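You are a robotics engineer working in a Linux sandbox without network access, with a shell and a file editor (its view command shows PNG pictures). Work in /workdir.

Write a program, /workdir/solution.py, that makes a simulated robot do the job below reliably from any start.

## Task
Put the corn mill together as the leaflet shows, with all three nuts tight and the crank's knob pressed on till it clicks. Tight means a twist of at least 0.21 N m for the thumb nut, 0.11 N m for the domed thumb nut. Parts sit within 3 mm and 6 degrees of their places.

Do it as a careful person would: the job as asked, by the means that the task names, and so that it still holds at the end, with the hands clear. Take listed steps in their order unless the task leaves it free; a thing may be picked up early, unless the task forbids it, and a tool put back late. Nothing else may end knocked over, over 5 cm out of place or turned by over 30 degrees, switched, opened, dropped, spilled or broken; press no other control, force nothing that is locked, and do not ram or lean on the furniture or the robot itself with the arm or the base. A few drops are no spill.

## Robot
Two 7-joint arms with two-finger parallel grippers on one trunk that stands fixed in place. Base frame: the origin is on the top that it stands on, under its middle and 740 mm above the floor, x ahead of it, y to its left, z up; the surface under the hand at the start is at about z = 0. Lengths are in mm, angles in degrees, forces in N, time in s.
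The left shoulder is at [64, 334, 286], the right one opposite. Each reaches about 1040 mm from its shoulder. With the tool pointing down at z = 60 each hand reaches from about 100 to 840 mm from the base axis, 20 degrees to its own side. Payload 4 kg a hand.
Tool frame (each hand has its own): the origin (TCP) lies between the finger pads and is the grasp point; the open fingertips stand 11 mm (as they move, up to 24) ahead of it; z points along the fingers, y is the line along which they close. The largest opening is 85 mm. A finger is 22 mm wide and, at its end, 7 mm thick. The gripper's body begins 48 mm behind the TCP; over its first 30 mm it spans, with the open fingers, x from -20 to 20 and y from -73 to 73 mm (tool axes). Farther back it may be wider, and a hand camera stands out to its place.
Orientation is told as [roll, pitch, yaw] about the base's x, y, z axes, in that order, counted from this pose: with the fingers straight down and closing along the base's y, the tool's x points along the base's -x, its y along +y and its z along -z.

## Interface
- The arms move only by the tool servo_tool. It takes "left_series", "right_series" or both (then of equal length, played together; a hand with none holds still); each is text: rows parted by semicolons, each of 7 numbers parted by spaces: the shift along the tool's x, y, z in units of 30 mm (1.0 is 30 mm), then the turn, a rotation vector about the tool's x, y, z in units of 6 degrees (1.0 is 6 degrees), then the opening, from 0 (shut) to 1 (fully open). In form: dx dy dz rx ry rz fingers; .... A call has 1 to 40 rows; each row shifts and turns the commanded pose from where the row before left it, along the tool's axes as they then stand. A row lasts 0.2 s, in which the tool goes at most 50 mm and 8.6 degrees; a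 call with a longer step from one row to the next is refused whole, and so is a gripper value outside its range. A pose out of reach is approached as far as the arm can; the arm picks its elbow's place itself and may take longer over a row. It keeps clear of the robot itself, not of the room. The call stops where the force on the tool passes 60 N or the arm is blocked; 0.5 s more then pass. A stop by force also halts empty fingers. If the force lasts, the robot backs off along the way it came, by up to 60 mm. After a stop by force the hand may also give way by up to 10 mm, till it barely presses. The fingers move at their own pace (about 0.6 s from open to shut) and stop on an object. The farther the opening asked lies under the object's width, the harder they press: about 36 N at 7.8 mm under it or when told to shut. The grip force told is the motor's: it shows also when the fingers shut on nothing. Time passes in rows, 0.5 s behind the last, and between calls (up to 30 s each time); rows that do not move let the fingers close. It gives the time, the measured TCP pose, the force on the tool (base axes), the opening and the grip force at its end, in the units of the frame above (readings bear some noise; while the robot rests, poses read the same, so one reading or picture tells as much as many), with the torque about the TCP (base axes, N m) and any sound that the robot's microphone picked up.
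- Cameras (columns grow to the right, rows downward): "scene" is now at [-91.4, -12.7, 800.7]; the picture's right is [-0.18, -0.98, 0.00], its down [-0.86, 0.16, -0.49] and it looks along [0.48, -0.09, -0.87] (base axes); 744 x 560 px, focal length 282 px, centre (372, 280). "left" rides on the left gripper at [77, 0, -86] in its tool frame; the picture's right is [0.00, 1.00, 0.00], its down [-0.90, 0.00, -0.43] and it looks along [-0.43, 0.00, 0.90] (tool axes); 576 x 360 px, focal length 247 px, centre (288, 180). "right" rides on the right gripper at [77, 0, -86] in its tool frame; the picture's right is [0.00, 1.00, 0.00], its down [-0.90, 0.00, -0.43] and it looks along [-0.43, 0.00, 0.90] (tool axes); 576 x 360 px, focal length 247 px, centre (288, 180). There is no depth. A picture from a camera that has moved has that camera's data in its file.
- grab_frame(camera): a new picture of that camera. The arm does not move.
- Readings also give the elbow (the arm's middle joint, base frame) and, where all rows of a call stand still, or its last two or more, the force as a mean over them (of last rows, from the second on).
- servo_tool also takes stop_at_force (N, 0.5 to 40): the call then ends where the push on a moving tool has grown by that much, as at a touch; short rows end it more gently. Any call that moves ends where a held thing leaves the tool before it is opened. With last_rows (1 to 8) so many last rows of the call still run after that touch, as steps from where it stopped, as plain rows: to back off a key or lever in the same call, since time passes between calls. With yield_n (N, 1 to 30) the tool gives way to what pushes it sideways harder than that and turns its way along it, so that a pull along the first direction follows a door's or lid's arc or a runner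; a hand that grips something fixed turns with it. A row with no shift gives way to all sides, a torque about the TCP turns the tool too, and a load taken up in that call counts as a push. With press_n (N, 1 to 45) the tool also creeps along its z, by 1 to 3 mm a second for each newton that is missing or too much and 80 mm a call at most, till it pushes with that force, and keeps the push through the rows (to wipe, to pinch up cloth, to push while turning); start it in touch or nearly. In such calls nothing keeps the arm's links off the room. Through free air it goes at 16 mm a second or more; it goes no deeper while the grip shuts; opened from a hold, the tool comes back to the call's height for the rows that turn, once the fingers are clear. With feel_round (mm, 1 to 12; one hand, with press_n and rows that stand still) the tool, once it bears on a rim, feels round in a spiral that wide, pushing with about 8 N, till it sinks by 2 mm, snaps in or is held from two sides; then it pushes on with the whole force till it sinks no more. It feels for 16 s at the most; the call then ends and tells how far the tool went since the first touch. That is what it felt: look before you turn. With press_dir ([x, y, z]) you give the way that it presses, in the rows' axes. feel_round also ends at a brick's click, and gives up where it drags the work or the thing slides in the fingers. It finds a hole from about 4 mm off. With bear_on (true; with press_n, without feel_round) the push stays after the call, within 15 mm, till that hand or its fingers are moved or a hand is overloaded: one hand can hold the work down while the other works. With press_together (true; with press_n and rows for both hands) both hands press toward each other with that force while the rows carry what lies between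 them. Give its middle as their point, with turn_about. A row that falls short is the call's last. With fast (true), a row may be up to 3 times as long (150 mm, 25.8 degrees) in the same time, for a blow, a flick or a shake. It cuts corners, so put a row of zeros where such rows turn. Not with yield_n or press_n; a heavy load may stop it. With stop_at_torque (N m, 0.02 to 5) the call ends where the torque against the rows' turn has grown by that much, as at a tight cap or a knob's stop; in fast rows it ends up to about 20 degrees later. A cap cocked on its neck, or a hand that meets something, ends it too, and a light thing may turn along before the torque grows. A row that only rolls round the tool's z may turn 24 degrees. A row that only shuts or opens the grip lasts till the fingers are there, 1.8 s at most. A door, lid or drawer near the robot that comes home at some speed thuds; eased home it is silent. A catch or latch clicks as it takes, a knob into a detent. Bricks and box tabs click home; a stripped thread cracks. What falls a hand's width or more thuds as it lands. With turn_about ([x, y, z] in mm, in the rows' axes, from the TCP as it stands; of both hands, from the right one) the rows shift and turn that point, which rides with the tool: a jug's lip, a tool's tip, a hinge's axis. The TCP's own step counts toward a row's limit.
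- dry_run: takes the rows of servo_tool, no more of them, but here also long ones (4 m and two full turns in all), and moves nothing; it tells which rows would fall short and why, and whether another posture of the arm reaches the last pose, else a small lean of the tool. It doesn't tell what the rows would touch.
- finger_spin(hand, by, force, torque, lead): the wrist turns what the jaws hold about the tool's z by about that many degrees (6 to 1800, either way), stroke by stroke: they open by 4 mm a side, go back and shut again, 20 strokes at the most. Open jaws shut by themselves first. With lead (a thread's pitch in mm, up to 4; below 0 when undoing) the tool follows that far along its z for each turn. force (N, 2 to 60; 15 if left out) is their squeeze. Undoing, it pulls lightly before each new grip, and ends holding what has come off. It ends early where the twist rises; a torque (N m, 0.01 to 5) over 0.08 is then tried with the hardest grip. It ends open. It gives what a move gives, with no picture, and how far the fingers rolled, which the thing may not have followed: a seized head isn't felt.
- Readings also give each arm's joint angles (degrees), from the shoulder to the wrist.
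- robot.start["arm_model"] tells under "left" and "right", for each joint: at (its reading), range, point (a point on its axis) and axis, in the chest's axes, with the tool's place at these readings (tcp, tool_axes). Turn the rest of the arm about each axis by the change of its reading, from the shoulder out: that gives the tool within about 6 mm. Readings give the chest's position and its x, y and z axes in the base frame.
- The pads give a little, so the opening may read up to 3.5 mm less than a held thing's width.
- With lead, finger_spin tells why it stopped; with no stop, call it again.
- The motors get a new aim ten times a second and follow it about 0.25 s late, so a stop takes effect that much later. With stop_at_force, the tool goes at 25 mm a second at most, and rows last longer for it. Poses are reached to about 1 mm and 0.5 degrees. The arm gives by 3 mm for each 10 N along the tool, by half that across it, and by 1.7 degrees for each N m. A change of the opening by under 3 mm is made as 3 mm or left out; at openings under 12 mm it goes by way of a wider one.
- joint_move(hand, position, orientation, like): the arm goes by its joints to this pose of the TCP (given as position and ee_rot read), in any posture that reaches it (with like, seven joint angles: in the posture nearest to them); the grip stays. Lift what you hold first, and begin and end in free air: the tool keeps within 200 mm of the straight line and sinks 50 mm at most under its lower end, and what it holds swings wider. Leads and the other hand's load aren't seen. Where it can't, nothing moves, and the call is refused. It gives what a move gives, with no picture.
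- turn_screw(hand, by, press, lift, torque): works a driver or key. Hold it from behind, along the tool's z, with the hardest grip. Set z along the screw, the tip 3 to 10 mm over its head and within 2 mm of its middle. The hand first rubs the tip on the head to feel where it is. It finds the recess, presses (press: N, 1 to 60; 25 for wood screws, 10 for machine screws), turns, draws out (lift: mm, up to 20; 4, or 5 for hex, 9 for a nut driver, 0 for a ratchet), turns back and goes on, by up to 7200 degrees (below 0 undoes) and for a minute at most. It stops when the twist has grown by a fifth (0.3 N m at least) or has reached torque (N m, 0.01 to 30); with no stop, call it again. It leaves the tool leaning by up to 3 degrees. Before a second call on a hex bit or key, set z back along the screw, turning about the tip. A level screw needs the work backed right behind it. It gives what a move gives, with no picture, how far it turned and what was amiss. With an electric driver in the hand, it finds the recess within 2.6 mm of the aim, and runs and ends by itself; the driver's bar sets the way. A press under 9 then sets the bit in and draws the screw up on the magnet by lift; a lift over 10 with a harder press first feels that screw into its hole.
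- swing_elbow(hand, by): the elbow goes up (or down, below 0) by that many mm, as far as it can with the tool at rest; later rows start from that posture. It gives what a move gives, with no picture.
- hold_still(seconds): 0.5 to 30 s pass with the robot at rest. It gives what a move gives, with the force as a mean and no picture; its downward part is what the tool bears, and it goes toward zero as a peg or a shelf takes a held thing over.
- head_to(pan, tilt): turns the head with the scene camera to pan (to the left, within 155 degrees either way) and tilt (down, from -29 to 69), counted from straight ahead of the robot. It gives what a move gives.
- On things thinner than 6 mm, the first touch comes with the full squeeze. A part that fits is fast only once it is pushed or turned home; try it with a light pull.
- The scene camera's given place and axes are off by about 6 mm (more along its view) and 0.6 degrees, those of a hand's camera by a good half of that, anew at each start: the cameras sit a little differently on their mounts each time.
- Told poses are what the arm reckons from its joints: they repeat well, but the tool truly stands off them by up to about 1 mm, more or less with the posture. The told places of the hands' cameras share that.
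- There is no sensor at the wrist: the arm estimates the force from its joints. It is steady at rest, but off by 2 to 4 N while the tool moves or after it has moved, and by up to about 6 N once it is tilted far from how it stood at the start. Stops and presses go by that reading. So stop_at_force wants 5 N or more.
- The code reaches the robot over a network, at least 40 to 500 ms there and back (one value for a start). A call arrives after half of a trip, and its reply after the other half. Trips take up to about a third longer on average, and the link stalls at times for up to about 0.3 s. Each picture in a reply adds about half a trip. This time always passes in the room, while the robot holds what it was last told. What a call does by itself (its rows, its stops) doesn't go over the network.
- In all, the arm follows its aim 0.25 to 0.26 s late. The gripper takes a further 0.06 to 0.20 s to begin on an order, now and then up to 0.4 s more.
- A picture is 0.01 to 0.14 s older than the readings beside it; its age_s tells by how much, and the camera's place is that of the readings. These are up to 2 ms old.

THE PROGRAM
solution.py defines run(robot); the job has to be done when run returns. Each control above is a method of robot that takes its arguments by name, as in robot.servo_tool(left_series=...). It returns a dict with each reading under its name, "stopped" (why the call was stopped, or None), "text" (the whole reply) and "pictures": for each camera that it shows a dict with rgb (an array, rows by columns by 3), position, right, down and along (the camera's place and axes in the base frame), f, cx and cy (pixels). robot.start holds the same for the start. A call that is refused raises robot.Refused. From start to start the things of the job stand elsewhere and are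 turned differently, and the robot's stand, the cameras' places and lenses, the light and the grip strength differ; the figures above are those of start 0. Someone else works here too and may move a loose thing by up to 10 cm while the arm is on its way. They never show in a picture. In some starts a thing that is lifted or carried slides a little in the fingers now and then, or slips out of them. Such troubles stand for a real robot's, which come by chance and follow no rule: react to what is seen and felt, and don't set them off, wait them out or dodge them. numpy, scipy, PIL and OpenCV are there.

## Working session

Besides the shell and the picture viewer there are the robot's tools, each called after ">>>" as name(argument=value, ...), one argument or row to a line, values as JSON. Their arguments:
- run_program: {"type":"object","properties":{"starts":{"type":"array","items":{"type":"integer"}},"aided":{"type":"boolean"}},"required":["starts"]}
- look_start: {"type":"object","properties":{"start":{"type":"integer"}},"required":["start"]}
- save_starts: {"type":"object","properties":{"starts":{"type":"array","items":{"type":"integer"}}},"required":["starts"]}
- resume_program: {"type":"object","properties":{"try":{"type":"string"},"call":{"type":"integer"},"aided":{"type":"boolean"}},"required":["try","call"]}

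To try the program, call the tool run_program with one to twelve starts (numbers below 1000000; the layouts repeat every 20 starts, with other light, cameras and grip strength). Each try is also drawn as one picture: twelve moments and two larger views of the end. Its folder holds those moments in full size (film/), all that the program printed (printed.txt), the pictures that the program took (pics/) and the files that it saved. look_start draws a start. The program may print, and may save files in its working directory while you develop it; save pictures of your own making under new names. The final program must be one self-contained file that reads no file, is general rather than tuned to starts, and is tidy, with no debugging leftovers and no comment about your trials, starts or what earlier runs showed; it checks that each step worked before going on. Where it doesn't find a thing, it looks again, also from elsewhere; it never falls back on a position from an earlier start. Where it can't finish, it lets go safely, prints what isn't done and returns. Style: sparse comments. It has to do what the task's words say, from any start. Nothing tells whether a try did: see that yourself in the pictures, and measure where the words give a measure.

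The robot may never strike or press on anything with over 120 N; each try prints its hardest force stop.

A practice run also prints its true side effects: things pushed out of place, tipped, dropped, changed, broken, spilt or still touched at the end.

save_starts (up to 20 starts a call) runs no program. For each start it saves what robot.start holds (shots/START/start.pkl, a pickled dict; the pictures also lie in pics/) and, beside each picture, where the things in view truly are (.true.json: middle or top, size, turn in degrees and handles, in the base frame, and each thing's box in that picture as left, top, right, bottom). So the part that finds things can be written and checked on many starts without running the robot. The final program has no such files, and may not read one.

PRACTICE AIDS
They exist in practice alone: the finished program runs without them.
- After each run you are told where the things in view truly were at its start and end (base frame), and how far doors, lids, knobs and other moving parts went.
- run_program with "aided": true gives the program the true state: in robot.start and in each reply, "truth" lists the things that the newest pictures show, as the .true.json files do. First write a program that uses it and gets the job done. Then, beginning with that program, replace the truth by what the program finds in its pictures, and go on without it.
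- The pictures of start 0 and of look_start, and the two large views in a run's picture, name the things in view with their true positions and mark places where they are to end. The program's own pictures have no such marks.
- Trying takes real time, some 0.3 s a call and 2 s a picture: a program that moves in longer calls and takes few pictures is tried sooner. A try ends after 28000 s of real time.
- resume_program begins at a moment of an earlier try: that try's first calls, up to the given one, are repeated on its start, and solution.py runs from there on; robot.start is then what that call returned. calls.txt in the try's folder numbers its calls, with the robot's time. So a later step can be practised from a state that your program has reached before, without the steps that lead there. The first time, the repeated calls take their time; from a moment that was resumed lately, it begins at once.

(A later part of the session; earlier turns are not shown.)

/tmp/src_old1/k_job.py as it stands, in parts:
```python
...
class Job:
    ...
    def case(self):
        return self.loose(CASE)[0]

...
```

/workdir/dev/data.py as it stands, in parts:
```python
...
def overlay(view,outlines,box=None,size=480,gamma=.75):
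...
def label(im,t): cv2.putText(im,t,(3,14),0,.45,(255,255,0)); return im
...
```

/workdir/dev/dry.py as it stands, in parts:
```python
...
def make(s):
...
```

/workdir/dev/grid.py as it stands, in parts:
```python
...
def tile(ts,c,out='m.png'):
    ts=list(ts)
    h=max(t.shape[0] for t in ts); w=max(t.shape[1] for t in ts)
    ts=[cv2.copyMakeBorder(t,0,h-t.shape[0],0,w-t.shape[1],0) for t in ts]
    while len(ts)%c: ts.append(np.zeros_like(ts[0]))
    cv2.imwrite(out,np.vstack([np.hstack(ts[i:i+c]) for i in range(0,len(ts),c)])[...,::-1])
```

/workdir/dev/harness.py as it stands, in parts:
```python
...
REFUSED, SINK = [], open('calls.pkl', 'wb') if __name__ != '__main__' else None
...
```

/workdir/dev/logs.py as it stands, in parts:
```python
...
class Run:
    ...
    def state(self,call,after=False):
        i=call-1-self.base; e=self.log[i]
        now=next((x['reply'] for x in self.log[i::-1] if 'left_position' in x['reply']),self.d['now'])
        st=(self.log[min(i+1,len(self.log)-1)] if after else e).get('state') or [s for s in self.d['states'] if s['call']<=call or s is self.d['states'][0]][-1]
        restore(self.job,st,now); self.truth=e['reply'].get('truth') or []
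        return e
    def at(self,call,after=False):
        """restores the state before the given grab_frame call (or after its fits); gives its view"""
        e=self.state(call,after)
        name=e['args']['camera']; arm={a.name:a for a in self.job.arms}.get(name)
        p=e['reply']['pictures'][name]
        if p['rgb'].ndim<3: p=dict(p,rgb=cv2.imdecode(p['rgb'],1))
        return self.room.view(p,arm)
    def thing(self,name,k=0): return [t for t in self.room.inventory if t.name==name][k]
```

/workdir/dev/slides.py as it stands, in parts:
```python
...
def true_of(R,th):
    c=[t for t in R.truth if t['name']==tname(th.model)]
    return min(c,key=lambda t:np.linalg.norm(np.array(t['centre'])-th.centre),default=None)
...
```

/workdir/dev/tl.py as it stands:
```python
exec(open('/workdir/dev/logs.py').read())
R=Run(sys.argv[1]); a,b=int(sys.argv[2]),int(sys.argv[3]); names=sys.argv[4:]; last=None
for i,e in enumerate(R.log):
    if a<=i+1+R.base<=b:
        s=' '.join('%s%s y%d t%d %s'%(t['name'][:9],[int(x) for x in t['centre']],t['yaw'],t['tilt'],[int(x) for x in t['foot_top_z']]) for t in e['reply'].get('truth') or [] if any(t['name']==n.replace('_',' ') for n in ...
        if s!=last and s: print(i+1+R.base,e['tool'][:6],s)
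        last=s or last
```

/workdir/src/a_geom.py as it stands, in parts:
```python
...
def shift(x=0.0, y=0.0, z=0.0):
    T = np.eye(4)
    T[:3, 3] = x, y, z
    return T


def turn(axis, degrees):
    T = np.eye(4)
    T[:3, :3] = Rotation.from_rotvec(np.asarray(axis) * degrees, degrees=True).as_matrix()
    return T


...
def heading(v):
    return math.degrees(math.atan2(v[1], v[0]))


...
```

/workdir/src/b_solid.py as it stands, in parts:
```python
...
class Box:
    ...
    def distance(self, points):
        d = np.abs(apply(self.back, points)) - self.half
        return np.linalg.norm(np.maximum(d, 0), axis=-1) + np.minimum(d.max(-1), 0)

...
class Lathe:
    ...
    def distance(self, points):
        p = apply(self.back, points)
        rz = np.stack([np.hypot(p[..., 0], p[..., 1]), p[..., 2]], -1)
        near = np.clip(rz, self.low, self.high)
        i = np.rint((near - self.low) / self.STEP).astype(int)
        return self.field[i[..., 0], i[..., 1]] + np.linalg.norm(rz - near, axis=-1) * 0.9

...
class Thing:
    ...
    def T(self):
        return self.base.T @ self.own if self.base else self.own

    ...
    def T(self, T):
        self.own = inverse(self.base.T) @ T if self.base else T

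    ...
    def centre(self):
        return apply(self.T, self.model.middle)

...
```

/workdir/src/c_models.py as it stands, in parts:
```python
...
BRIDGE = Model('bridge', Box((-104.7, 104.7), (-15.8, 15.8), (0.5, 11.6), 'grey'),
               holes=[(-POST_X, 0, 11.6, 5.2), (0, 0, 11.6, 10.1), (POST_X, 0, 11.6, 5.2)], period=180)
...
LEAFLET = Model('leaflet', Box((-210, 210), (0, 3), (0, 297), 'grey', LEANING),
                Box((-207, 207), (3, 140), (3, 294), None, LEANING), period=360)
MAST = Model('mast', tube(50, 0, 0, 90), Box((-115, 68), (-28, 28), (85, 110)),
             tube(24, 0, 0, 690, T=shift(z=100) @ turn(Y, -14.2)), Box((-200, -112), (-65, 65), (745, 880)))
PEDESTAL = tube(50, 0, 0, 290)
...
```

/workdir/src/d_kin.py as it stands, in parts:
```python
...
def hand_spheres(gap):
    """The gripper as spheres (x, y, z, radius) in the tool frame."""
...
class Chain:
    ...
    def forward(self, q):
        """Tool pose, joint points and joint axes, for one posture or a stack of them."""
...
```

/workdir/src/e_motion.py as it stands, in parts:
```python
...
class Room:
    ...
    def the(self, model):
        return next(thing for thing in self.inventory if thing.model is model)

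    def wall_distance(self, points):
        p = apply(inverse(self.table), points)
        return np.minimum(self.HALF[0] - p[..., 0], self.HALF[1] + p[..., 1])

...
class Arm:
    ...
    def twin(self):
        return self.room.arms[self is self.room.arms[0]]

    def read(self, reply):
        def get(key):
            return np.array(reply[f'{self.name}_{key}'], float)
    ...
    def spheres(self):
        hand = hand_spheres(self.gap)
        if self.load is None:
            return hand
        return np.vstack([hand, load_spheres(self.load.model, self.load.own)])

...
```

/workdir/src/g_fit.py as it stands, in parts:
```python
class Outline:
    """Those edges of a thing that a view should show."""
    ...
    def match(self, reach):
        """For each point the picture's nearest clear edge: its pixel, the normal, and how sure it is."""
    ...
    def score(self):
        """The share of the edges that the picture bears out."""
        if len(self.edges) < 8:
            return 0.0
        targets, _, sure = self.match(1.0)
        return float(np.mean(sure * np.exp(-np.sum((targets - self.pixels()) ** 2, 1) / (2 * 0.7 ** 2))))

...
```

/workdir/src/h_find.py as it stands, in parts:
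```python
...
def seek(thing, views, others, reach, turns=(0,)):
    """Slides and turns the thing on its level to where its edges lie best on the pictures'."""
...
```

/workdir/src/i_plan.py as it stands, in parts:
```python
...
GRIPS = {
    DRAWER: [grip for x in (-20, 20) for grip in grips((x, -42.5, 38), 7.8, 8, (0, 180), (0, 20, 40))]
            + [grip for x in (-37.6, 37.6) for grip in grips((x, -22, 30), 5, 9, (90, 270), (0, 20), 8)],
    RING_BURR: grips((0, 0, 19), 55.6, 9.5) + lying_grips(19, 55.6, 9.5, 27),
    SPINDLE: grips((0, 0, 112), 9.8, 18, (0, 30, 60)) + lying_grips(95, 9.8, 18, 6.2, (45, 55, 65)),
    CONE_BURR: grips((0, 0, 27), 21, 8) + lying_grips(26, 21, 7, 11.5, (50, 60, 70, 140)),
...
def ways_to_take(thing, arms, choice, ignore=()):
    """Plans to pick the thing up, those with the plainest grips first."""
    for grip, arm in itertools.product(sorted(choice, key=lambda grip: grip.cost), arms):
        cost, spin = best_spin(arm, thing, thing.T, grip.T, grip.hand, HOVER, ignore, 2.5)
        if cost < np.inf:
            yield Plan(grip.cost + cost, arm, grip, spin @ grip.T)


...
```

```bash
cd /workdir && export OMP_NUM_THREADS=1 OPENBLAS_NUM_THREADS=1; python - <<'EOF'
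exec(open('/workdir/dev/slides.py').read().split("if __name__")[0])
for name,a,b,arm,n in (('014_start0',473,478,1,'domed thumb nut'),('014_start6',403,416,0,'domed thumb nut'),('014_start7',387,394,1,'setting ring'),('014_start7',146,153,1,'spindle'),('014_start0',263,268,1,'bridge'),('014_start6',77,84,1,'ring burr')):
    R=Run(name); print(name)
    for c in range(a,b):
        e=R.state(c); A=R.job.arms[arm]
        print('  ',c,e['tool'][:6],e['reply'].get('time'),A.T[:3,3].round(0),A.gap,A.force,[(t['centre'],t['yaw'],t['tilt']) for t in R.truth if t['name']==n],(e['reply'].get('stopped') or '')[:30])
EOF
grep -h "left the tool" runs/0{09,10,11}*/notes.txt runs/0{09,10,11}*/printed.txt 2>/dev/null | cut -c1-150; grep -n -B3 -A6 "REFUSED" runs/014_start2/notes.txt | head -24 | cut -c1-200
```

```text
014_start0
   473 servo_ 1333.7 [ 211. -592.   27.] 24.3 [-2.5  1.   0.8] [([211.0, -593.0, 10.0], -108.0, 0)] 
   474 grab_f None [ 211. -592.   27.] 24.3 [-2.5  1.   0.8] [([211.0, -593.0, 10.0], -108.0, 0)] 
   475 servo_ 1336.0 [ 211. -593.   57.] 24.3 [-1.9 -0.2 -1.4] [([211.0, -593.0, 40.0], -108.0, 0)] 
   476 servo_ 1337.6 [ 211. -592.  122.] 0.0 [-0.7  1.1 -0.4] [([167.0, -512.0, 10.0], -106.0, 0)] stopped in row 3 (right hand):
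   477 servo_ 1338.8 [ 211. -592.  122.] 14.0 [-0.8  1.2 -0.4] [([167.0, -513.0, 10.0], -106.0, 0)] 
014_start6
   403 servo_ 1073.3 [ 157. -108.   26.] 24.4 [-0.3 -0.5 -0.3] [([157.0, -108.0, 10.0], 91.0, 0)] 
   404 grab_f None [ 157. -108.   26.] 24.4 [-0.3 -0.5 -0.3] [([157.0, -108.0, 10.0], 91.0, 0)] 
   405 servo_ 1074.8 [ 157. -108.   57.] 24.4 [ 0.3  0.1 -0.4] [([157.0, -108.0, 40.0], 91.0, 0)] 
   406 servo_ 1076.0 [ 157. -108.  122.] 24.4 [-0.6  0.1 -1. ] [([157.0, -108.0, 105.0], 91.0, 0)] 
   407 joint_ 1080.1 [209. 329. 432.] 24.4 [-1.5  0.7 -0.5] [([210.0, 329.0, 415.0], 170.0, 0)] 
   408 joint_ 1083.8 [210. 329. 432.] 24.4 [-1.4  0.8 -0.6] [([210.0, 328.0, 415.0], 170.0, 0)] 
   409 servo_ 1084.8 [210. 329. 432.] 24.4 [-1.4  0.8 -0.5] [([210.0, 328.0, 415.0], 170.0, 0)] 
   410 grab_f None [210. 329. 432.] 24.4 [-1.4  0.8 -0.5] [([210.0, 328.0, 415.0], 170.0, 0)] 
   411 servo_ 1089.0 [210. 329. 432.] 24.4 [-1.3  0.7 -0.5] [([210.0, 328.0, 415.0], 170.0, 0)] 
   412 servo_ 1092.8 [210. 329. 432.] 24.4 [-1.3  0.7 -0.5] [([210.0, 328.0, 415.0], 170.0, 0)] 
   413 servo_ 1093.8 [210. 329. 432.] 24.4 [-1.3  0.7 -0.5] [([210.0, 328.0, 415.0], 170.0, 0)] 
   414 joint_ 1096.5 [360. 222. 369.] 0.0 [ 0.   0.4 -3.2] [([405.0, 286.0, 10.0], 179.0, 0)] stopped (left hand): the held 
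   415 servo_ 1097.7 [359. 223. 371.] 14.0 [-0.7  0.5 -0.7] [([405.0, 286.0, 10.0], 179.0, 0)] 
014_start7
   387 servo_ 1219.1 [ 395. -507.   25.] 49.3 [-0.2  0.8  0.6] [([395.0, -507.0, 8.0], -22.0, 0)] 
   388 servo_ 1221.1 [ 395. -507.   25.] 33.6 [-0.2  0.7  0.7] [([395.0, -507.0, 8.0], -22.0, 0)] 
   389 grab_f None [ 395. -507.   25.] 33.6 [-0.2  0.7  0.7] [([395.0, -507.0, 8.0], -22.0, 0)] 
   390 servo_ 1223.4 [ 395. -507.   55.] 33.6 [-1.5  0.4 -0.3] [([395.0, -507.0, 38.0], -22.0, 0)] 
   391 servo_ 1224.9 [ 394. -506.  121.] 33.6 [-1.9  0.3  0.4] [([395.0, -506.0, 103.0], -22.0, 0)] 
   392 joint_ 1228.5 [ 410. -157.  230.] 0.0 [-0.5  0.1 -0.1] [([388.0, -215.0, 8.0], -118.0, 180)] stopped (right hand): the held
   393 servo_ 1229.8 [ 410. -158.  229.] 14.1 [-1.1  1.   0.1] [([388.0, -215.0, 8.0], -118.0, 180)] 
014_start7
   146 servo_ 356.9 [  7. 160. 192.] 25.6 [-0.3 -0.9  0.9] [([8.0, 160.0, 84.0], -73.0, 0)] 
   147 servo_ 361.1 [  7. 160. 125.] 25.6 [-0.5  0.5  0.9] [([8.0, 160.0, 84.0], -73.0, 0)] 
   148 servo_ 362.4 [  7. 160. 126.] 9.6 [-0.7  0.   1.1] [([8.0, 160.0, 84.0], -73.0, 0)] 
   149 grab_f None [  7. 160. 126.] 9.6 [-0.7  0.   1.1] [([8.0, 160.0, 84.0], -73.0, 0)] 
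   150 servo_ 364.5 [  8. 160. 156.] 9.6 [-0.9 -0.1 -2. ] [([8.0, 160.0, 111.0], -73.0, 0)] 
   151 servo_ 366.0 [  7. 160. 221.] 9.6 [-1. -1. -2.] [([7.0, 159.0, 176.0], -73.0, 0)] 
   152 joint_ 369.7 [ 112. -190.  432.] 9.6 [-1.1  0.2 -2.1] [([112.0, -190.0, 387.0], -102.0, 0)] 
014_start0
   263 servo_ 603.0 [ 424. -460.  120.] 48.1 [-0.5  0.7  1.1] [([425.0, -459.0, 6.0], -6.0, 0)] 
   264 grab_f None [ 424. -460.  120.] 48.1 [-0.5  0.7  1.1] [([425.0, -459.0, 6.0], -6.0, 0)] 
   265 servo_ 605.6 [ 425. -460.   43.] 48.1 [ 0.5 -0.8  2.7] [([389.0, -505.0, 6.0], -11.0, 0)] 
   266 grab_f None [ 425. -460.   43.] 48.1 [ 0.5 -0.8  2.7] [([374.0, -524.0, 6.0], -9.0, 0)] 
   267 servo_ 610.5 [ 425. -459.  126.] 48.1 [-0.4  0.7  1. ] [([374.0, -524.0, 6.0], -9.0, 0)] 
014_start6
   77 hold_s 169.7 [307.  74. 141.] 59.6 [-1.   1.2 -0.2] [([294.0, 280.0, 13.0], -169.0, 0)] 
   78 joint_ 173.7 [307.  74. 141.] 59.6 [-0.9  1.2 -0.2] [([294.0, 280.0, 13.0], -169.0, 0)] 
   79 joint_ 180.7 [293. 280. 124.] 59.6 [ 0.4 -0.6 -0.3] [([294.0, 280.0, 13.0], -169.0, 0)] 
   80 servo_ 181.9 [294. 281. 125.] 71.5 [ 0.3 -0.5 -0.9] [([294.0, 280.0, 13.0], -169.0, 0)] 
   81 grab_f None [294. 281. 125.] 71.5 [ 0.3 -0.5 -0.9] [([294.0, 280.0, 13.0], -169.0, 0)] 
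   82 servo_ 183.8 [295. 280.  54.] 71.5 [-0.3  0.4  0.8] [([239.0, 308.0, 13.0], -166.0, 0)] 
   83 grab_f None [295. 280.  54.] 71.5 [-0.3  0.4  0.8] [([224.0, 315.0, 13.0], -166.0, 0)] 
[275 1000s]    >> joint_move stopped (left hand): the held thing left the tool; the commanded pose 
<run_path>.Trouble: the left arm was stopped: stopped (left hand): the held thing left the tool; the commanded pose is now the measured one
<run_path>.Trouble: the left arm was stopped: stopped (left hand): the held thing left the tool; the commanded pose is now the measured one
1-[6 6s] calibrated 0.9
2-[9 11s] calibrated 0.94
3-[10 11s] leaflet 0.22
4:[27 49s] REFUSED joint_move it found no way there; nothing moved
5:[28 53s] REFUSED joint_move it found no way there; nothing moved
6:[29 56s] REFUSED joint_move it found no way there; nothing moved
7-[35 67s] swept 1714 10 37.62
8-[35 67s] found case 0.52 [389.63 111.25  88.25] 1.0 [(0.52, 'case', 0), (0.49, 'case', 3)]
9-[35 67s] found drawer 0.5 [138.   194.79  21.8 ] 1.0 [(0.5, 'drawer', 0), (0.5, 'drawer', 0)]
10-[35 67s] found hopper 0.5 [350.1  337.9   28.15] 1.0 [(0.5, 'hopper', 0), (0.5, 'hopper', 0)]
11-[35 67s] found spindle holder 0.54 [255.01 468.12  13.95] 1.0 [(0.54, 'spindle holder', 0), (0.54, 'spindle holder', 0)]
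12-[35 67s] found bridge 0.63 [ 421.21 -233.99    6.05] 1.0 [(0.46, 'bridge', 22), (0.37, 'bridge', 82)]
--
205-[294 619s] height bush 2.18 0.67
206-[295 621s] === step 9
207-[295 621s] reach for thumb nut left 0 13.79
208:[297 634s] REFUSED joint_move it found no way there; nothing moved
209:[297 634s] REFUSED joint_move it found no way there; nothing moved
210:[298 637s] REFUSED joint_move it found no way there; nothing moved
211-[298 637s] TROUBLE the left arm refuses: it found no way there; nothing moved
212-[298 637s] reach for thumb nut left 0 13.79
213:[300 643s] REFUSED joint_move it found no way there; nothing moved
214:[301 646s] REFUSED joint_move it found no way there; nothing moved
215:[301 646s] REFUSED joint_move it found no way there; nothing moved
```

```bash
cd /workdir && export OMP_NUM_THREADS=1 OPENBLAS_NUM_THREADS=1; grep -c REFUSED runs/014_*/notes.txt; sed -n '295,312p' runs/014_start2/calls.txt | cut -c1-250; python - <<'EOF'
exec(open('/workdir/dev/slides.py').read().split("if __name__")[0])
R=Run('014_start2')
for c in list(range(25,32))+list(range(295,304)):
    e=R.state(c); print(c,e['tool'],e['args'].get('hand'),np.round(e['args'].get('like',0)),[ (a.T[:3,3].round(0),a.q.round(0)) for a in R.job.arms])
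EOF
```

```text
runs/014_start0/notes.txt:4
runs/014_start1/notes.txt:6
runs/014_start2/notes.txt:21
runs/014_start3/notes.txt:0
runs/014_start6/notes.txt:3
runs/014_start7/notes.txt:1
295 621.0 s hold_still
296 624.8 s joint_move
297 634.0 s joint_move
298 636.8 s joint_move
299 640.1 s joint_move
300 642.6 s joint_move
301 645.6 s joint_move
302 649.2 s joint_move
25 joint_move left [ -7. -15.   0. 120.   0.  43.  -1.] [(array([418., 374., 348.]), array([ -7., -15.,  -0., 120.,   0.,  43.,  -0.])), (array([ 277., -252.,  341.]), array([  2.,  10.,  -4.,  97., -11., 102., 158.]))]
26 grab_frame None 0 [(array([418., 374., 348.]), array([ -7., -15.,  -0., 120.,   0.,  43.,  -0.])), (array([ 277., -252.,  341.]), array([  2.,  10.,  -4.,  97., -11., 102., 158.]))]
27 joint_move right [  0. -22.   0. 100.   0. 102. 120.] [(array([418., 374., 348.]), array([ -7., -15.,  -0., 120.,   0.,  43.,  -0.])), (array([ 210., -329.,  432.]), array([  2., -22.,   1., 100.,   0., 102., 119.]))]
28 joint_move left [ 33.  12.  -0.  86. -13.  75.  62.] [(array([386.,  37., 354.]), array([ 32.,  12.,  -2.,  86., -13.,  75.,  61.])), (array([ 210., -329.,  432.]), array([  2., -22.,   1., 100.,   0., 102., 119.]))]
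29 joint_move left [ 52.  25.  -1.  70. -20.  92.  92.] [(array([253., -99., 352.]), array([ 51.,  25.,  -2.,  70., -19.,  91.,  92.])), (array([ 210., -329.,  432.]), array([  2., -22.,   1., 100.,   0., 102., 119.]))]
30 joint_move left [76.  5.  0. 85.  0. 90. 97.] [(array([146., -10., 396.]), array([73.,  5., -3., 85.,  0., 90., 96.])), (array([ 210., -329.,  432.]), array([  2., -22.,   1., 100.,   0., 102., 119.]))]
31 joint_move left [100.  35.   0.  57.  -7.  89.  97.] [(array([ -74., -205.,  314.]), array([98., 35., -4., 56., -5., 89., 96.])), (array([ 210., -329.,  432.]), array([  2., -22.,   1., 100.,   0., 102., 119.]))]
295 hold_still None 0 [(array([210., 329., 432.]), array([  1., -22.,   1., 100.,   0., 102.,  54.])), (array([390., 110., 277.]), array([51., 34., -4., 65.,  2., 80., 38.]))]
296 joint_move right [  0. -22.   0. 100.   0. 102.  38.] [(array([210., 329., 432.]), array([  1., -22.,   1., 100.,   0., 102.,  54.])), (array([ 210., -329.,  432.]), array([  1., -22.,   0., 100.,   0., 102.,  38.]))]
297 joint_move left [108. -42.  -2.  83. -19.  73.  47.] [(array([-107.,  179.,  710.]), array([174., -35., -12.,  83.,  44.,  87.,  -7.])), (array([ 210., -329.,  432.]), array([  1., -22.,   0., 100.,   0., 102.,  38.]))]
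298 joint_move left [151. -12.  -9.  73.  33.  84. -21.] [(array([-206.,   64.,  639.]), array([145., -12., -13.,  73.,  32.,  83., -20.])), (array([ 210., -329.,  432.]), array([  1., -22.,   0., 100.,   0., 102.,  38.]))]
299 joint_move left [145.  -5.   0.  95.   0.  90. -20.] [(array([-167.,  171.,  395.]), array([136.,  -5.,  -8.,  95.,  -1.,  90., -19.])), (array([ 210., -329.,  432.]), array([  1., -22.,   0., 100.,   0., 102.,  38.]))]
300 joint_move left [112. -22.   0. 100.   0. 102. -20.] [(array([  4., 192., 432.]), array([108., -22.,  -2., 100.,  -1., 102., -17.])), (array([ 210., -329.,  432.]), array([  1., -22.,   0., 100.,   0., 102.,  38.]))]
301 joint_move left [ 93.  18.  -1.  72.  -0.  89. -41.] [(array([  24., -116.,  373.]), array([ 92.,  18.,  -3.,  72.,   0.,  90., -42.])), (array([ 210., -329.,  432.]), array([  1., -22.,   0., 100.,   0., 102.,  38.]))]
302 joint_move left [ 89.  29.  -2.  65.   0.  86. -47.] [(array([  53., -186.,  326.]), array([ 90.,  29.,  -0.,  65.,  -1.,  86., -46.])), (array([ 210., -329.,  432.]), array([  1., -22.,   0., 100.,   0., 102.,  38.]))]Traceback (most recent call last):
  File "<stdin>", line 4, in <module>
  File "<string>", line 19, in state
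IndexError: list index out of range
```

```bash
cd /workdir && export OMP_NUM_THREADS=1 OPENBLAS_NUM_THREADS=1; cat > dev/refusals.py <<'EOF'
exec(open('/workdir/dev/slides.py').read().split("if __name__")[0])
import re
def gaps(a,q):
    h=hand_spheres(a.gap); A,ra=a.chain.spheres(q,h); B,rb=a.twin.chain.spheres(a.twin.q,hand_spheres(a.twin.gap))
    D=np.linalg.norm(A[0][:,None]-B[0][None],axis=-1)-ra[:,None]-rb
    i,j=np.unravel_index(D.argmin(),D.shape)
    m=MAST.distance(A[0])-ra; own=(np.linalg.norm(A[0][13:,None]-A[0][None,:5],axis=-1)-ra[13:,None]-ra[:5]).min()
    ped=min((PEDESTAL.distance(A[0][5:]-b.chain.shoulder*[1,1,0])-ra[5:]).min() for b in (a,a.twin))
    return 'twin %.0f (%d,%d) mast %.0f (%d) own %.0f ped %.0f'%(D.min(),i,j,m.min(),m.argmin(),own,ped),(D.min(),m.min(),own,ped)
ok=[]
for name in sys.argv[1:]:
    R=Run(name); ref=sorted({int(m) for m in re.findall(r'\[(\d+) \d+s\] REFUSED joint',open(R.dir+'/notes.txt').read())})
    for c in range(R.base+2,R.base+len(R.log)+1):
        if R.log[c-1-R.base]['tool']!='joint_move': continue
        R.state(c-1); before={a.name:a.q for a in R.job.arms}
        e=R.state(c); a=R.job.arms[e['args']['hand']=='right']; like=np.array(e['args']['like'])
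        ok.append((gaps(a,a.q),name,c))
        if np.abs(like-a.q).max()>20: print('other posture',name,c,like.round(0),a.q.round(0))
        if c-1 in ref and c-2 not in ref:
            g=2*like-before[a.name]; print('refused',name,c,a.name,before[a.name].round(0),'->',g.round(0),a.chain.forward(g)[0][:3,3].round(0),gaps(a,g)[0],'again' if c in ref else '')
for k in range(4):
    print([x[0][0] for x in sorted(ok,key=lambda x:x[0][1][k])[:5]])
EOF
python dev/refusals.py 014_start{0,1,2,3,6,7} 013_start{0,1,2,4,9,10,11,12} 2>&1 | cut -c1-260
```

```text
refused 014_start0 24 left [ 70.  29.   4.  71. -10.  97. -40.] -> [ 82.  19.   0.  71.  -8.  93. -75.] [  75. -110.  381.] twin -22 (12,5) mast 112 (21) own 229 ped 130 again
refused 014_start0 35 left [112.  -1.  14.  40. -14.  19.   6.] -> [101.  26.   0.  75.  -0.  47.   0.] [ -64. -317.  341.] twin -3 (56,1) mast 44 (9) own 266 ped 42 
refused 014_start1 27 right [ 112.  -22.   -4.  100.   -2.  102. -116.] -> [  23.  -53.  -12.   63.   16.  109. -146.] [  51. -347.  710.] twin 167 (0,102) mast 234 (0) own 161 ped 275 again
refused 014_start1 32 left [83.  6. 21. 11. 12. 61. 16.] -> [127.  -9.  17.  51.  30.  22. -29.] [  -7.  -97. 1075.] twin 280 (129,5) mast 118 (14) own 306 ped 309 
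refused 014_start1 34 left [122.  -8.  13.  51.  26.  21. -27.] -> [111.   9.   7.  63.  13.  34. -13.] [ -78. -317.  722.] twin 9 (47,8) mast 16 (13) own 288 ped 309 again
refused 014_start2 28 left [ -7. -15.  -0. 120.   0.  43.  -0.] -> [ 73.  38.   0.  53. -26. 108. 124.] [  74. -162.  348.] twin -24 (12,126) mast 137 (91) own 191 ped 75 again
other posture 014_start2 297 [108. -42.  -2.  83. -19.  73.  47.] [174. -35. -12.  83.  44.  87.  -7.]
refused 014_start2 298 left [174. -35. -12.  83.  44.  87.  -7.] -> [127.  12.  -6.  63.  22.  82. -36.] [-195. -121.  511.] twin 138 (68,5) mast -51 (12) own 248 ped 292 again
refused 014_start2 301 left [108. -22.  -2. 100.  -1. 102. -17.] -> [ 79.  59.   0.  44.   0.  77. -65.] [ 184. -325.  122.] twin -40 (12,18) mast 114 (4) own 272 ped 25 again
other posture 014_start3 649 [-110.  -45.    4.   73.   11.  100.  -23.] [  18.   34. -150.   72.  -32.  111.   28.]
other posture 014_start6 414 [36. 20.  0. 89.  0. 71. -5.] [16.  1. -4. 94.  0. 86. 23.]
other posture 014_start6 724 [-104.  -58.   10.   64.  -21.   83.  -11.] [-50. -36. -60.  62.  74. 112. -65.]
other posture 014_start6 731 [ 67.   1.   0. 116.  -0.  57.  -0.] [ 47.   1. -20. 116.   1.  56.  -1.]
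refused 014_start6 754 left [  3. -22.   1. 100.   1. 102. 118.] -> [74. 35.  0. 73.  0. 39. -0.] [ 254. -348.  267.] twin -23 (125,19) mast 160 (5) own 273 ped 67 again
other posture 014_start7 318 [ 20. -48.  15.  69.  15. 102.  34.] [-40. -26.  47.  70. -40. 116.  90.]
other posture 013_start0 25 [ 82.  19.   0.  71.  -8.  93. -75.] [ 70.  29.   4.  71. -10.  97. -40.]
other posture 013_start1 28 [  24.  -52.  -12.   63.   16.  109. -147.] [ 113.  -22.   -4.  100.   -1.  102. -116.]
other posture 013_start1 30 [  24.  -52.  -12.   63.   16.  109. -147.] [  68.  -37.   -7.   81.    6.  105. -131.]
other posture 013_start1 35 [127.  -9.  17.  51.  30.  21. -29.] [82.  6. 20. 10. 11. 62. 16.]
other posture 013_start1 38 [101.  26.   0.  74.  -0.  47.   1.] [123.  -9.  14.  52.  27.  21. -27.]
other posture 013_start2 21 [81. 41. -0. 48. -0. 58.  0.] [73. 24. -3. 76.  1. 73. -0.]
other posture 013_start2 40 [ 59. -39. -34.  65.  23. 107. 114.] [ 88. -22.  -1. 100.  -0. 102. 107.]
other posture 013_start2 46 [93. 40. -0. 51. -0. 57.  0.] [ 67.  15.  -4.  60.   1. 105.  -0.]
other posture 013_start2 48 [93. 40. -0. 51. -0. 57.  0.] [80. 28. -3. 56.  1. 81. -0.]
other posture 013_start2 50 [99. 42. -0. 47. -0. 59.  0.] [80. 28. -3. 56.  1. 81. -0.]
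other posture 013_start2 54 [87. 40. -0. 52. -0. 57.  0.] [ 68.  34.  26.  86.  -9.  72. -14.]
other posture 013_start2 60 [101.  27.  -0.  74.  -0.  47.   1.] [ 84.   7.  29. 102.   8.  82. -12.]
['twin -15 (14,2) mast 104 (5) own 282 ped 40', 'twin -14 (70,68) mast 147 (5) own 288 ped 106', 'twin -4 (101,1) mast 125 (5) own 238 ped 70', 'twin -4 (56,1) mast 45 (9) own 266 ped 42', 'twin -3 (56,1) mast 46 (9) own 266 ped 43']
['twin 312 (41,5) mast 12 (68) own 236 ped 306', 'twin 34 (12,1) mast 25 (71) own 229 ped 70', 'twin 365 (13,1) mast 30 (9) own 232 ped 287', 'twin 342 (50,0) mast 30 (71) own 195 ped 213', 'twin 138 (129,5) mast 31 (14) own 297 ped 308']
['twin 493 (106,68) mast 215 (5) own 22 ped 71', 'twin 142 (3,70) mast 187 (60) own 29 ped 41', 'twin 188 (12,5) mast 67 (12) own 29 ped 38', 'twin 493 (106,68) mast 223 (5) own 29 ped 79', 'twin 492 (106,68) mast 223 (5) own 29 ped 79']
['twin 17 (68,0) mast 45 (10) own 246 ped 18', 'twin 19 (14,1) mast 141 (5) own 254 ped 27', 'twin 36 (129,0) mast 134 (3) own 271 ped 27', 'twin 30 (70,0) mast 123 (3) own 272 ped 27', 'twin 38 (68,0) mast 148 (3) own 281 ped 32']
```

```bash
cd /workdir && export OMP_NUM_THREADS=1 OPENBLAS_NUM_THREADS=1; python dev/tl.py 014_start7 495 555 crank crank_knob| cut -c1-150 | awk '{k=$3 $4 $5 $6 $7} k!=l{print} {l=k}'; sed -n '497,502p' runs/014_start7/calls.txt;  python dev/tl.py 014_start3 486 496 crank crank_knob| cut -c1-150; python dev/tl.py 014_start6 478 486 crank crank_knob| cut -c1-150; python - <<'EOF'
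exec(open('/workdir/dev/dry.py').read().split("if __name__")[0])
for s in range(20):
    sim,job=make(s); room=job.room
    b=room.the(BRIDGE); c=job.case
    print(s,'case',c.centre[:2].round(0),round(heading(c.T[:,0])),'bridge',b.centre[:2].round(0),round(heading(b.T[:,0])),'wall %.0f'%room.wall_distance(b.centre),'leaflet %.0f %.0f'%(room.the(LEAFLET).distance(b.centre[None])[0],room.the(LEAFLET).distance(c.centre[None]+[0,0,110])[0]),'table',room.table[:2,3].round(0),round(heading(room.table[:,0])),len(list(ways_to_take(b,job.arms,GRIPS[BRIDGE]))))
EOF
```

```text
495 servo_ crank[367, -86, 203] y-43 t6 [182, 224] crank kno[609, -415, 15] y-113 t83 [-4, 34]
496 servo_ crank[366, -87, 203] y-42 t6 [182, 225] crank kno[609, -415, 15] y-113 t83 [-4, 34]
498 finger crank[366, -87, 203] y-44 t7 [181, 225] crank kno[609, -415, 15] y-113 t83 [-4, 34]
500 servo_ crank[367, -86, 204] y-42 t5 [183, 224] crank kno[609, -415, 15] y-113 t83 [-4, 34]
516 finger crank[366, -86, 205] y-43 t2 [187, 223] crank kno[609, -415, 15] y-113 t83 [-4, 34]
519 servo_ crank[366, -86, 205] y-43 t3 [187, 223] crank kno[609, -415, 15] y-113 t83 [-4, 34]
521 servo_ crank[366, -87, 205] y-44 t3 [186, 223] crank kno[609, -415, 15] y-113 t83 [-4, 34]
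542 servo_ crank[366, -87, 204] y-44 t4 [184, 224] crank kno[397, -113, 240] y-163 t6 [216, 264]
543 servo_ crank[368, -86, 203] y-42 t7 [181, 224] crank kno[400, -111, 237] y-163 t7 [213, 262]
544 servo_ crank[366, -89, 202] y-45 t8 [179, 225] crank kno[399, -110, 234] y-163 t12 [208, 260]
545 servo_ crank[351, -96, 204] y-70 t3 [185, 223] crank kno[390, -115, 206] y-123 t67 [180, 232]
546 servo_ crank[349, -97, 204] y-73 t3 [186, 223] crank kno[392, -115, 192] y-112 t75 [168, 216]
497 1456.3 s servo_tool
498 1519.7 s finger_spin
499 1520.0 s grab_frame
500 1593.8 s servo_tool
501 1597.8 s joint_move
502 1601.7 s servo_tool
486 servo_ crank[424, -40, 205] y-95 t2 [187, 223] crank kno[423, -79, 248] y62 t2 [225, 271]
489 servo_ crank[424, -40, 204] y-95 t5 [183, 224] crank kno[424, -79, 239] y62 t1 [216, 262]
490 servo_ crank[424, -42, 202] y-95 t7 [180, 225] crank kno[423, -79, 235] y62 t2 [212, 259]
491 servo_ crank[422, -42, 201] y-99 t9 [178, 225] crank kno[423, -78, 231] y62 t16 [203, 259]
492 servo_ crank[423, -42, 201] y-97 t9 [178, 225] crank kno[424, -75, 226] y53 t28 [198, 254]
493 servo_ crank[425, -42, 203] y-94 t5 [183, 224] crank kno[425, -75, 231] y50 t23 [202, 260]
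494 servo_ crank[425, -41, 204] y-94 t4 [185, 223] crank kno[424, -74, 233] y50 t24 [204, 262]
495 servo_ crank[425, -41, 204] y-94 t4 [185, 224] crank kno[425, -74, 233] y50 t24 [204, 262]
496 joint_ crank[421, -40, 204] y-99 t4 [185, 224] crank kno[409, -73, 232] y48 t27 [203, 261]
478 servo_ crank[414, 32, 205] y-94 t3 [186, 223] crank kno[412, -8, 248] y-163 t1 [225, 271]
479 servo_ crank[414, 32, 205] y-93 t3 [186, 223] crank kno[412, -8, 223] y-164 t1 [200, 246]
480 servo_ crank[414, 31, 203] y-93 t6 [181, 224] crank kno[412, -10, 219] y-163 t3 [195, 242]
481 servo_ crank[414, 31, 202] y-93 t8 [179, 225] crank kno[412, -11, 215] y-163 t7 [190, 240]
482 servo_ crank[413, 31, 202] y-93 t8 [178, 225] crank kno[411, -12, 214] y-163 t8 [189, 240]
483 servo_ crank[413, 30, 203] y-93 t6 [181, 224] crank kno[411, -12, 217] y-163 t6 [193, 242]
484 servo_ crank[413, 30, 202] y-95 t6 [181, 224] crank kno[409, -12, 216] y-165 t6 [192, 241]
485 servo_ crank[412, 31, 204] y-96 t4 [185, 223] crank kno[408, -10, 220] y-165 t4 [196, 244]
0 case [ 357. -110.] 163 bridge [ 425. -459.] -6 wall 225 leaflet 243 224 table [313. -84.] 0 3
1 case [333. -94.] 20 bridge [ 504. -390.] -3 wall 174 leaflet 84 224 table [280. -91.] 0 3
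2 case [390. 111.] -88 bridge [ 421. -235.] -70 wall 252 leaflet 158 185 table [285. 112.] 0 10
3 case [428.   1.] -93 bridge [ 545. -250.] 14 wall 188 leaflet 130 191 table [335.  25.] 0 6
4 case [362.  33.] -95 bridge [ 504. -285.] -167 wall 177 leaflet 91 205 table [282.  15.] 0 6
5 case [329. -40.] -139 bridge [ 496. -346.] -93 wall 232 leaflet 135 270 table [327. -26.] 0 7
6 case [416.  72.] -91 bridge [ 607. -313.] -90 wall 121 leaflet 175 202 table [330.  73.] 0 5
7 case [336. -59.] -44 bridge [ 662. -175.] 19 wall 157 leaflet 84 189 table [ 286. -144.] 45 5
8 case [395.  65.] -90 bridge [ 221. -449.] -8 wall 84 leaflet 440 221 table [338.  67.] 0 0
9 case [419.  74.] -103 bridge [ 549. -285.] -18 wall 199 leaflet 127 216 table [348.  55.] 0 9
10 case [269. -94.] 171 bridge [ 405. -352.] -171 wall 325 leaflet 162 338 table [335. -77.] -1 3
11 case [433.  -4.] -90 bridge [ 446. -481.] 101 wall 207 leaflet 208 180 table [325. -89.] 0 5
12 case [ 348. -176.] -81 bridge [ 491. -481.] -98 wall 195 leaflet 191 222 table [ 284. -134.] 0 5
13 case [ 419. -108.] -107 bridge [ 454. -447.] -91 wall 283 leaflet 136 206 table [ 337. -134.] 0 5
14 case [408. -77.] -70 bridge [ 161. -341.] 96 wall 285 leaflet 406 221 table [347. -26.] 0 0
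15 case [237.  41.] -175 bridge [ 504. -377.] 80 wall 225 leaflet 177 336 table [329. -24.] 0 7
16 case [389.  47.] -93 bridge [ 350. -420.] -167 wall 114 leaflet 314 204 table [313.  66.] 0 5
17 case [ 421. -173.] -77 bridge [ 529. -428.] -26 wall 225 leaflet 88 216 table [ 350. -141.] 1 4
18 case [403. -49.] -95 bridge [ 567. -407.] 70 wall 155 leaflet 301 213 table [326. -27.] -1 5
19 case [385. 106.] -93 bridge [ 491. -330.] -97 wall 168 leaflet 145 191 table [285. 102.] 0 5
```

```bash
cd /workdir && export OMP_NUM_THREADS=1 OPENBLAS_NUM_THREADS=1; cat > dev/t_crank.py <<'EOF'
exec(open('/workdir/dev/slides.py').read().split("if __name__")[0])
ims=[]
for name,calls in (('014_start1',(393,426,445,464)),('014_start7',(450,487,520,538)),('014_start0',(463,514,563,583))):
    R=Run(name)
    for c in calls:
        v=R.at(c,True); cr=R.thing('crank'); t=true_of(R,cr); case=R.job.case
        cr.base=case; cr.own=shift(z=190)@turn(Z,t['yaw']-heading(case.T[:,0]))@shift(12)@turn(Y,t['tilt'])@shift(-12)
        o=Outline(v,cr,R.room.things)
        ims.append(label(overlay(v,[o],size=400),'%s %d %.2f sh %.2f'%(name[4:],c,o.score(),o.share)))
tile(ims,4)
EOF
python dev/t_crank.py; cat dev/grid.py | grep -n "def tile" -A8
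```

```text
20:def tile(ts,c,out='m.png'):
21-    ts=list(ts)
22-    h=max(t.shape[0] for t in ts); w=max(t.shape[1] for t in ts)
23-    ts=[cv2.copyMakeBorder(t,0,h-t.shape[0],0,w-t.shape[1],0) for t in ts]
24-    while len(ts)%c: ts.append(np.zeros_like(ts[0]))
25-    cv2.imwrite(out,np.vstack([np.hstack(ts[i:i+c]) for i in range(0,len(ts),c)])[...,::-1])Traceback (most recent call last):
  File "/workdir/dev/t_crank.py", line 9, in <module>
    ims.append(label(overlay(v,[o],size=400),'%s %d %.2f sh %.2f'%(name[4:],c,o.score(),o.share)))
                     ~~~~~~~^^^^^^^^^^^^^^^^
  File "<string>", line 34, in overlay
    return umr_minimum(a, axis, None, out, keepdims, initial, where)
ValueError: zero-size array to reduction operation minimum which has no identity
```

View /workdir/m.png

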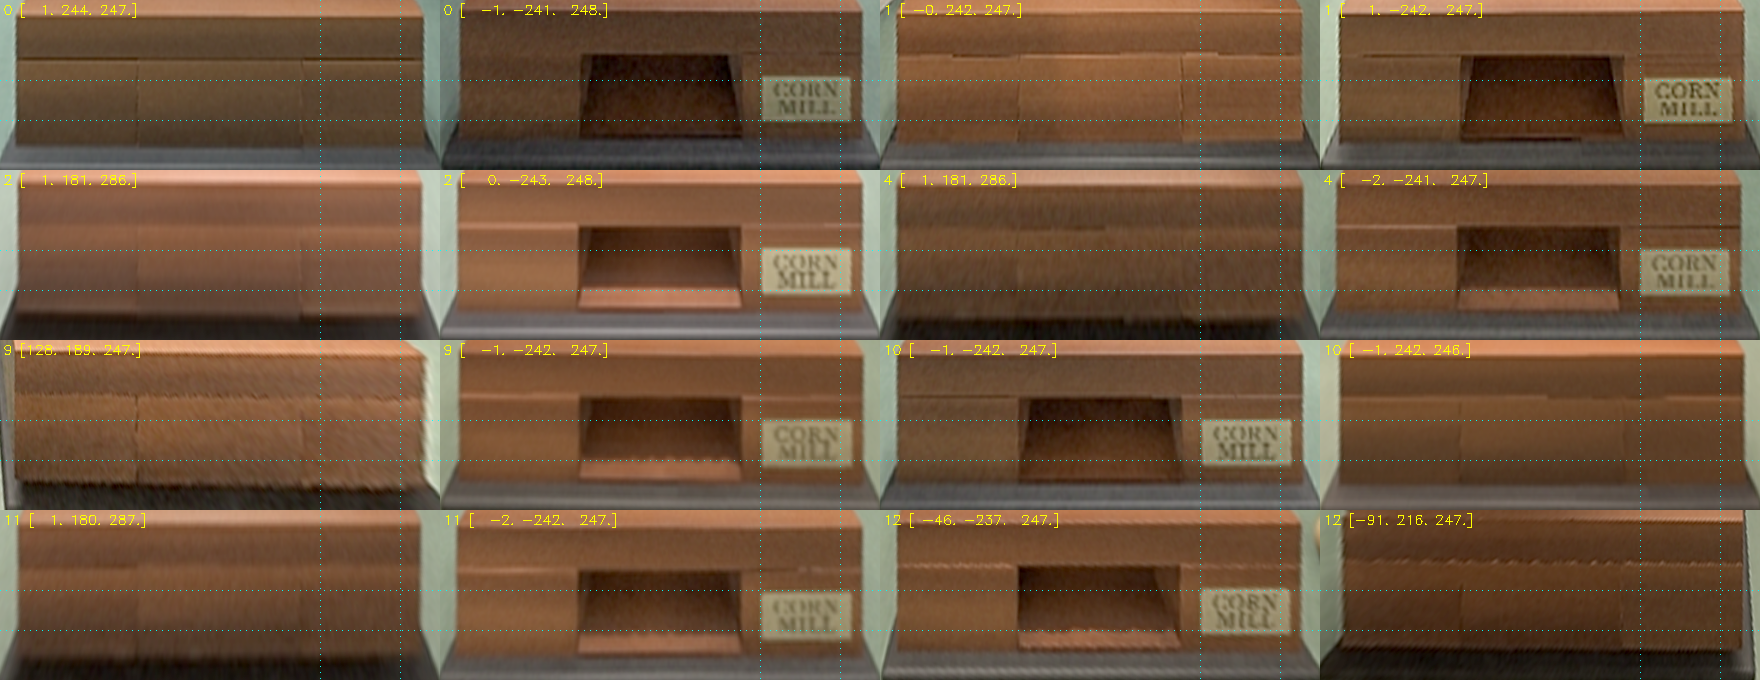

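```bash
cd /workdir && export OMP_NUM_THREADS=1 OPENBLAS_NUM_THREADS=1; sed -i "s/ims.append(label(overlay(v,\[o\],size=400)/px=v.project(cr.hull); ims.append(label(overlay(v,[o] if len(o.edges) else [],(px.min(0)-8,px.max(0)+8),size=400)/" dev/t_crank.py && python dev/t_crank.py
```

```text
(no output)
```

View /workdir/m.png

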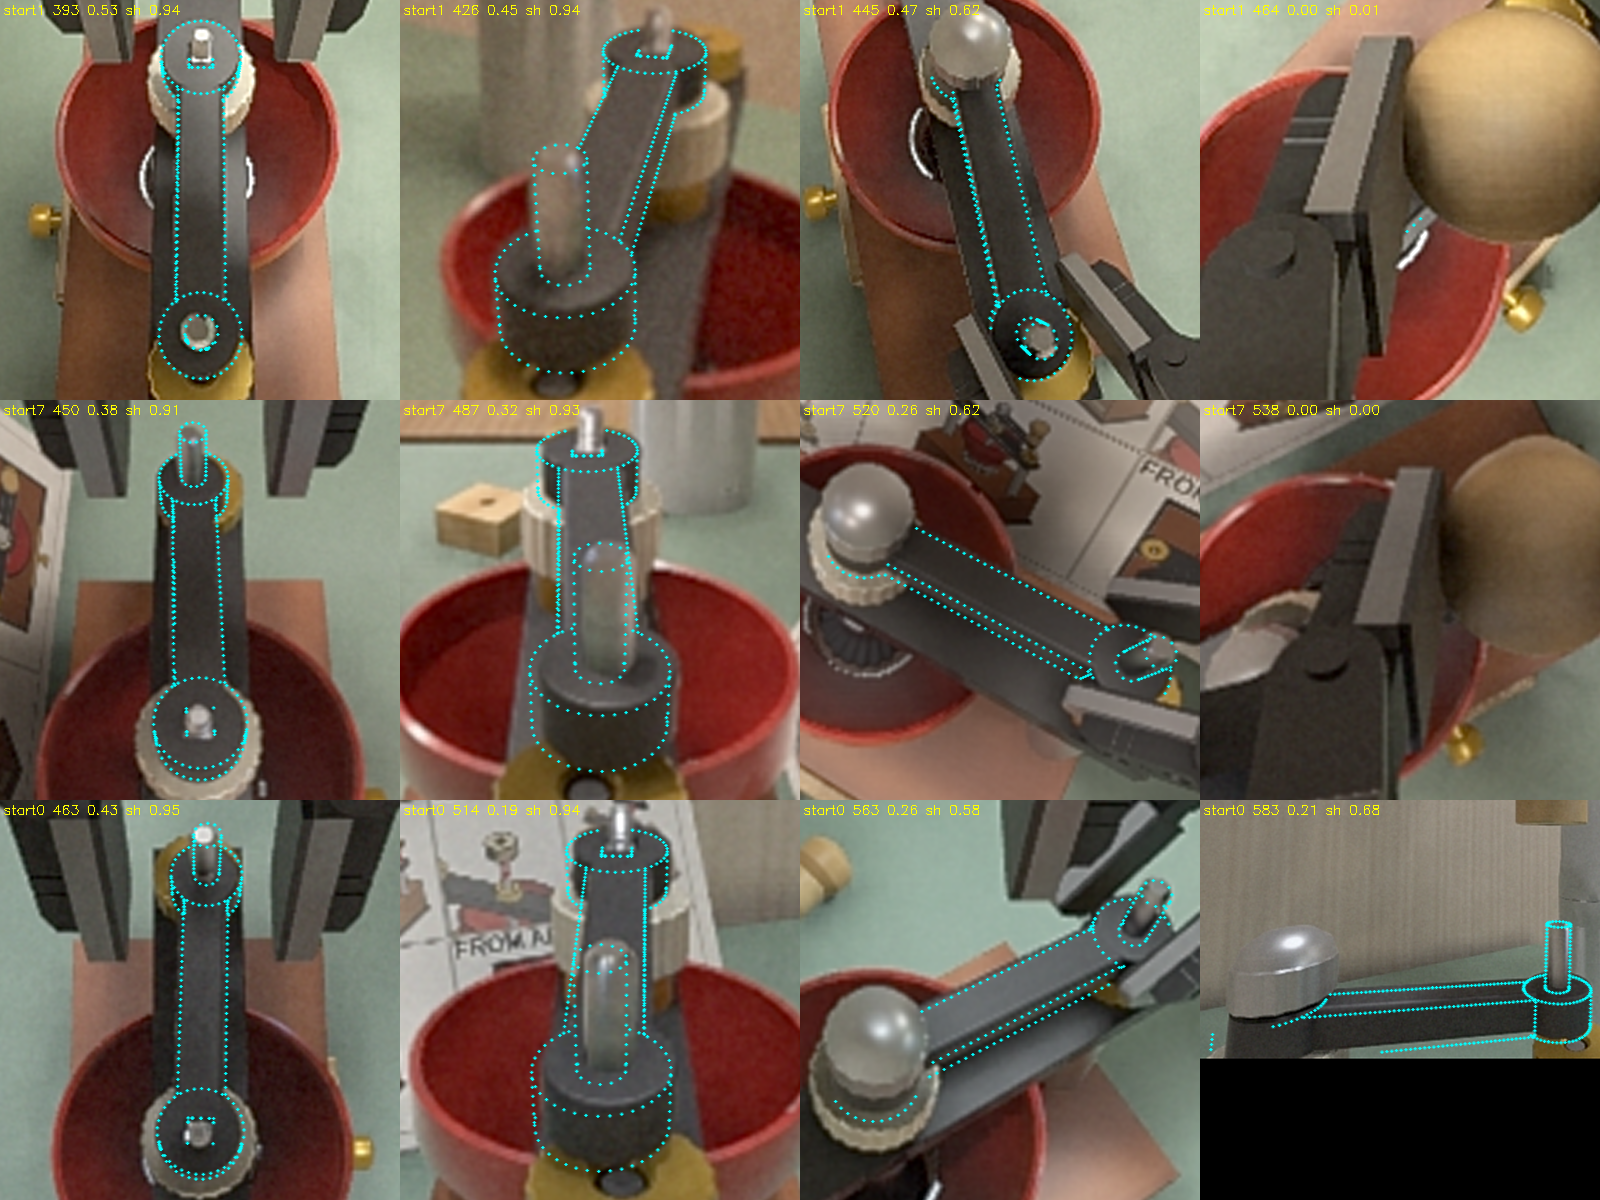

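```bash
cd /workdir && python - <<'EOF'
import re,glob,collections,numpy as np
G=collections.defaultdict(list);C=collections.defaultdict(list);RV=[]
for f in sorted(glob.glob('runs/014_*/notes.txt')):
    L=open(f).read().split('\n'); last=None
    for l in L:
        m=re.match(r'\[(\d+) \d+s\] glance (.*) ([\d.]+) ([\d.]+)$',l)
        if m and float(m[4])>.8: G[m[2]].append(float(m[3]))
        m=re.match(r'\[(\d+) \d+s\] confirm (.*?) ([\d.]+) ([\d.]+) \[',l)
        if m and float(m[4])>.15: C[m[2]].append(float(m[3])); last=(m[2],float(m[3]))
        m=re.match(r'\[(\d+) \d+s\] rivals \[(.+)\]',l)
        if m: RV.append((round(last[1]-max(map(float,m[2].split())),2),last[0],f[9:15],m[1]))
for k in C: print('%-15s confirm'%k,sorted(C[k])[:4],'glance',len(G[k]),sorted(G[k])[:4])
print(sorted(RV)[:8])
EOF
grep -h "swept\|still lost" runs/014_start7/notes.txt | head -8; sed -n 1,60p runs/014_start7/calls.txt | awk '{printf "%s:%s ",$2,substr($4,1,1)}'; python - <<'EOF'
import pickle
f=open('/workdir/runs/014_start1/calls.pkl','rb')
while True:
    e=pickle.load(f)
    if 'heard' in e['reply'].get('text',''): print({k:v for k,v in e['reply'].items() if not k.startswith(('left','right','truth','text','chest'))}); break
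f.seek(0)
while True:
    e=pickle.load(f)
    if e['tool']=='finger_spin': print({k:v for k,v in e['reply'].items() if not k.startswith(('left','right','truth','text','chest'))}); break
EOF
```

```text
case            confirm [0.48, 0.52, 0.53, 0.54] glance 0 []
hopper          confirm [0.52, 0.54, 0.61, 0.65] glance 6 [0.6, 0.66, 0.67, 0.69]
drawer          confirm [0.54, 0.6, 0.62, 0.65] glance 2 [0.73, 0.77]
ring burr       confirm [0.1, 0.55, 0.6, 0.62] glance 7 [0.6, 0.62, 0.62, 0.63]
spindle holder  confirm [0.7, 0.7, 0.73, 0.74] glance 22 [0.7, 0.7, 0.73, 0.78]
cone burr       confirm [0.63, 0.65, 0.65, 0.67] glance 10 [0.64, 0.67, 0.7, 0.71]
sleeve          confirm [0.52, 0.63, 0.64, 0.64] glance 35 [0.59, 0.63, 0.66, 0.69]
bridge          confirm [0.06, 0.76, 0.76, 0.76] glance 6 [0.77, 0.78, 0.78, 0.79]
bush            confirm [0.52, 0.54, 0.65, 0.65] glance 10 [0.54, 0.65, 0.68, 0.72]
thumb nut       confirm [0.61, 0.64, 0.65, 0.65] glance 28 [0.03, 0.61, 0.65, 0.65]
setting ring    confirm [0.7, 0.73, 0.74, 0.74] glance 13 [0.75, 0.77, 0.78, 0.78]
crank           confirm [0.6, 0.62, 0.64, 0.65] glance 10 [0.64, 0.65, 0.7, 0.72]
domed nut       confirm [0.51, 0.54, 0.56, 0.58] glance 17 [0.52, 0.53, 0.55, 0.57]
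knob            confirm [0.16, 0.16, 0.53, 0.63] glance 13 [0.64, 0.64, 0.67, 0.71]
[(-0.01, 'thumb nut', 'start3', '335'), (0.01, 'thumb nut', 'start7', '322'), (0.03, 'thumb nut', 'start0', '323'), (0.03, 'thumb nut', 'start0', '344'), (0.03, 'thumb nut', 'start1', '290'), (0.04, 'thumb nut', 'start0', '372'), (0.04, 'thumb nut', 'start1', '320'), (0.04, 'thumb nut', 'start3', '306')]
[35 74s] swept 1715 9 52.0
[35 74s] still lost []
[109 271s] swept 120 1 3.0
[109 271s] still lost []
[396 1236s] swept 77 1 0.0
[396 1236s] still lost []
0.9:s 2.1:s 2.5:g 3.2:g 5.2:j 8.0:j 8.4:g 9.7:g 15.1:j 15.5:g 16.8:g 22.2:j 22.5:g 25.1:j 25.5:g 28.0:j 28.4:g 30.8:j 31.2:g 37.5:j 37.9:g 42.1:j 46.8:j 47.1:g 52.1:j 54.7:j 57.4:j 57.7:g 60.8:j 63.3:j 67.9:j 68.2:g 72.2:j 74.1:j 74.4:g 101.2:j 101.6:g 106.4:j 111.0:j 111.3:g 113.5:h 117.0:j 119.7:j 121.3:s 121.7:g 123.7:s 124.1:g 125.5:s 128.4:s 129.8:s 130.2:g 132.0:s 133.5:s 142.2:j 145.8:j 148.8:j 153.5:j 153.8:g 156.3:s 159.6:s {'stopped': None, 'time': 1381.7, 'head pan, tilt': [-3.4, 61.8], 'heard': 'snap', 'pictures': {}}
{'stopped': None, 'time': 649.2, 'head pan, tilt': [-3.4, 61.8], 'fingers rolled': 890.0, 'strokes': 6, 'pictures': {}}
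```

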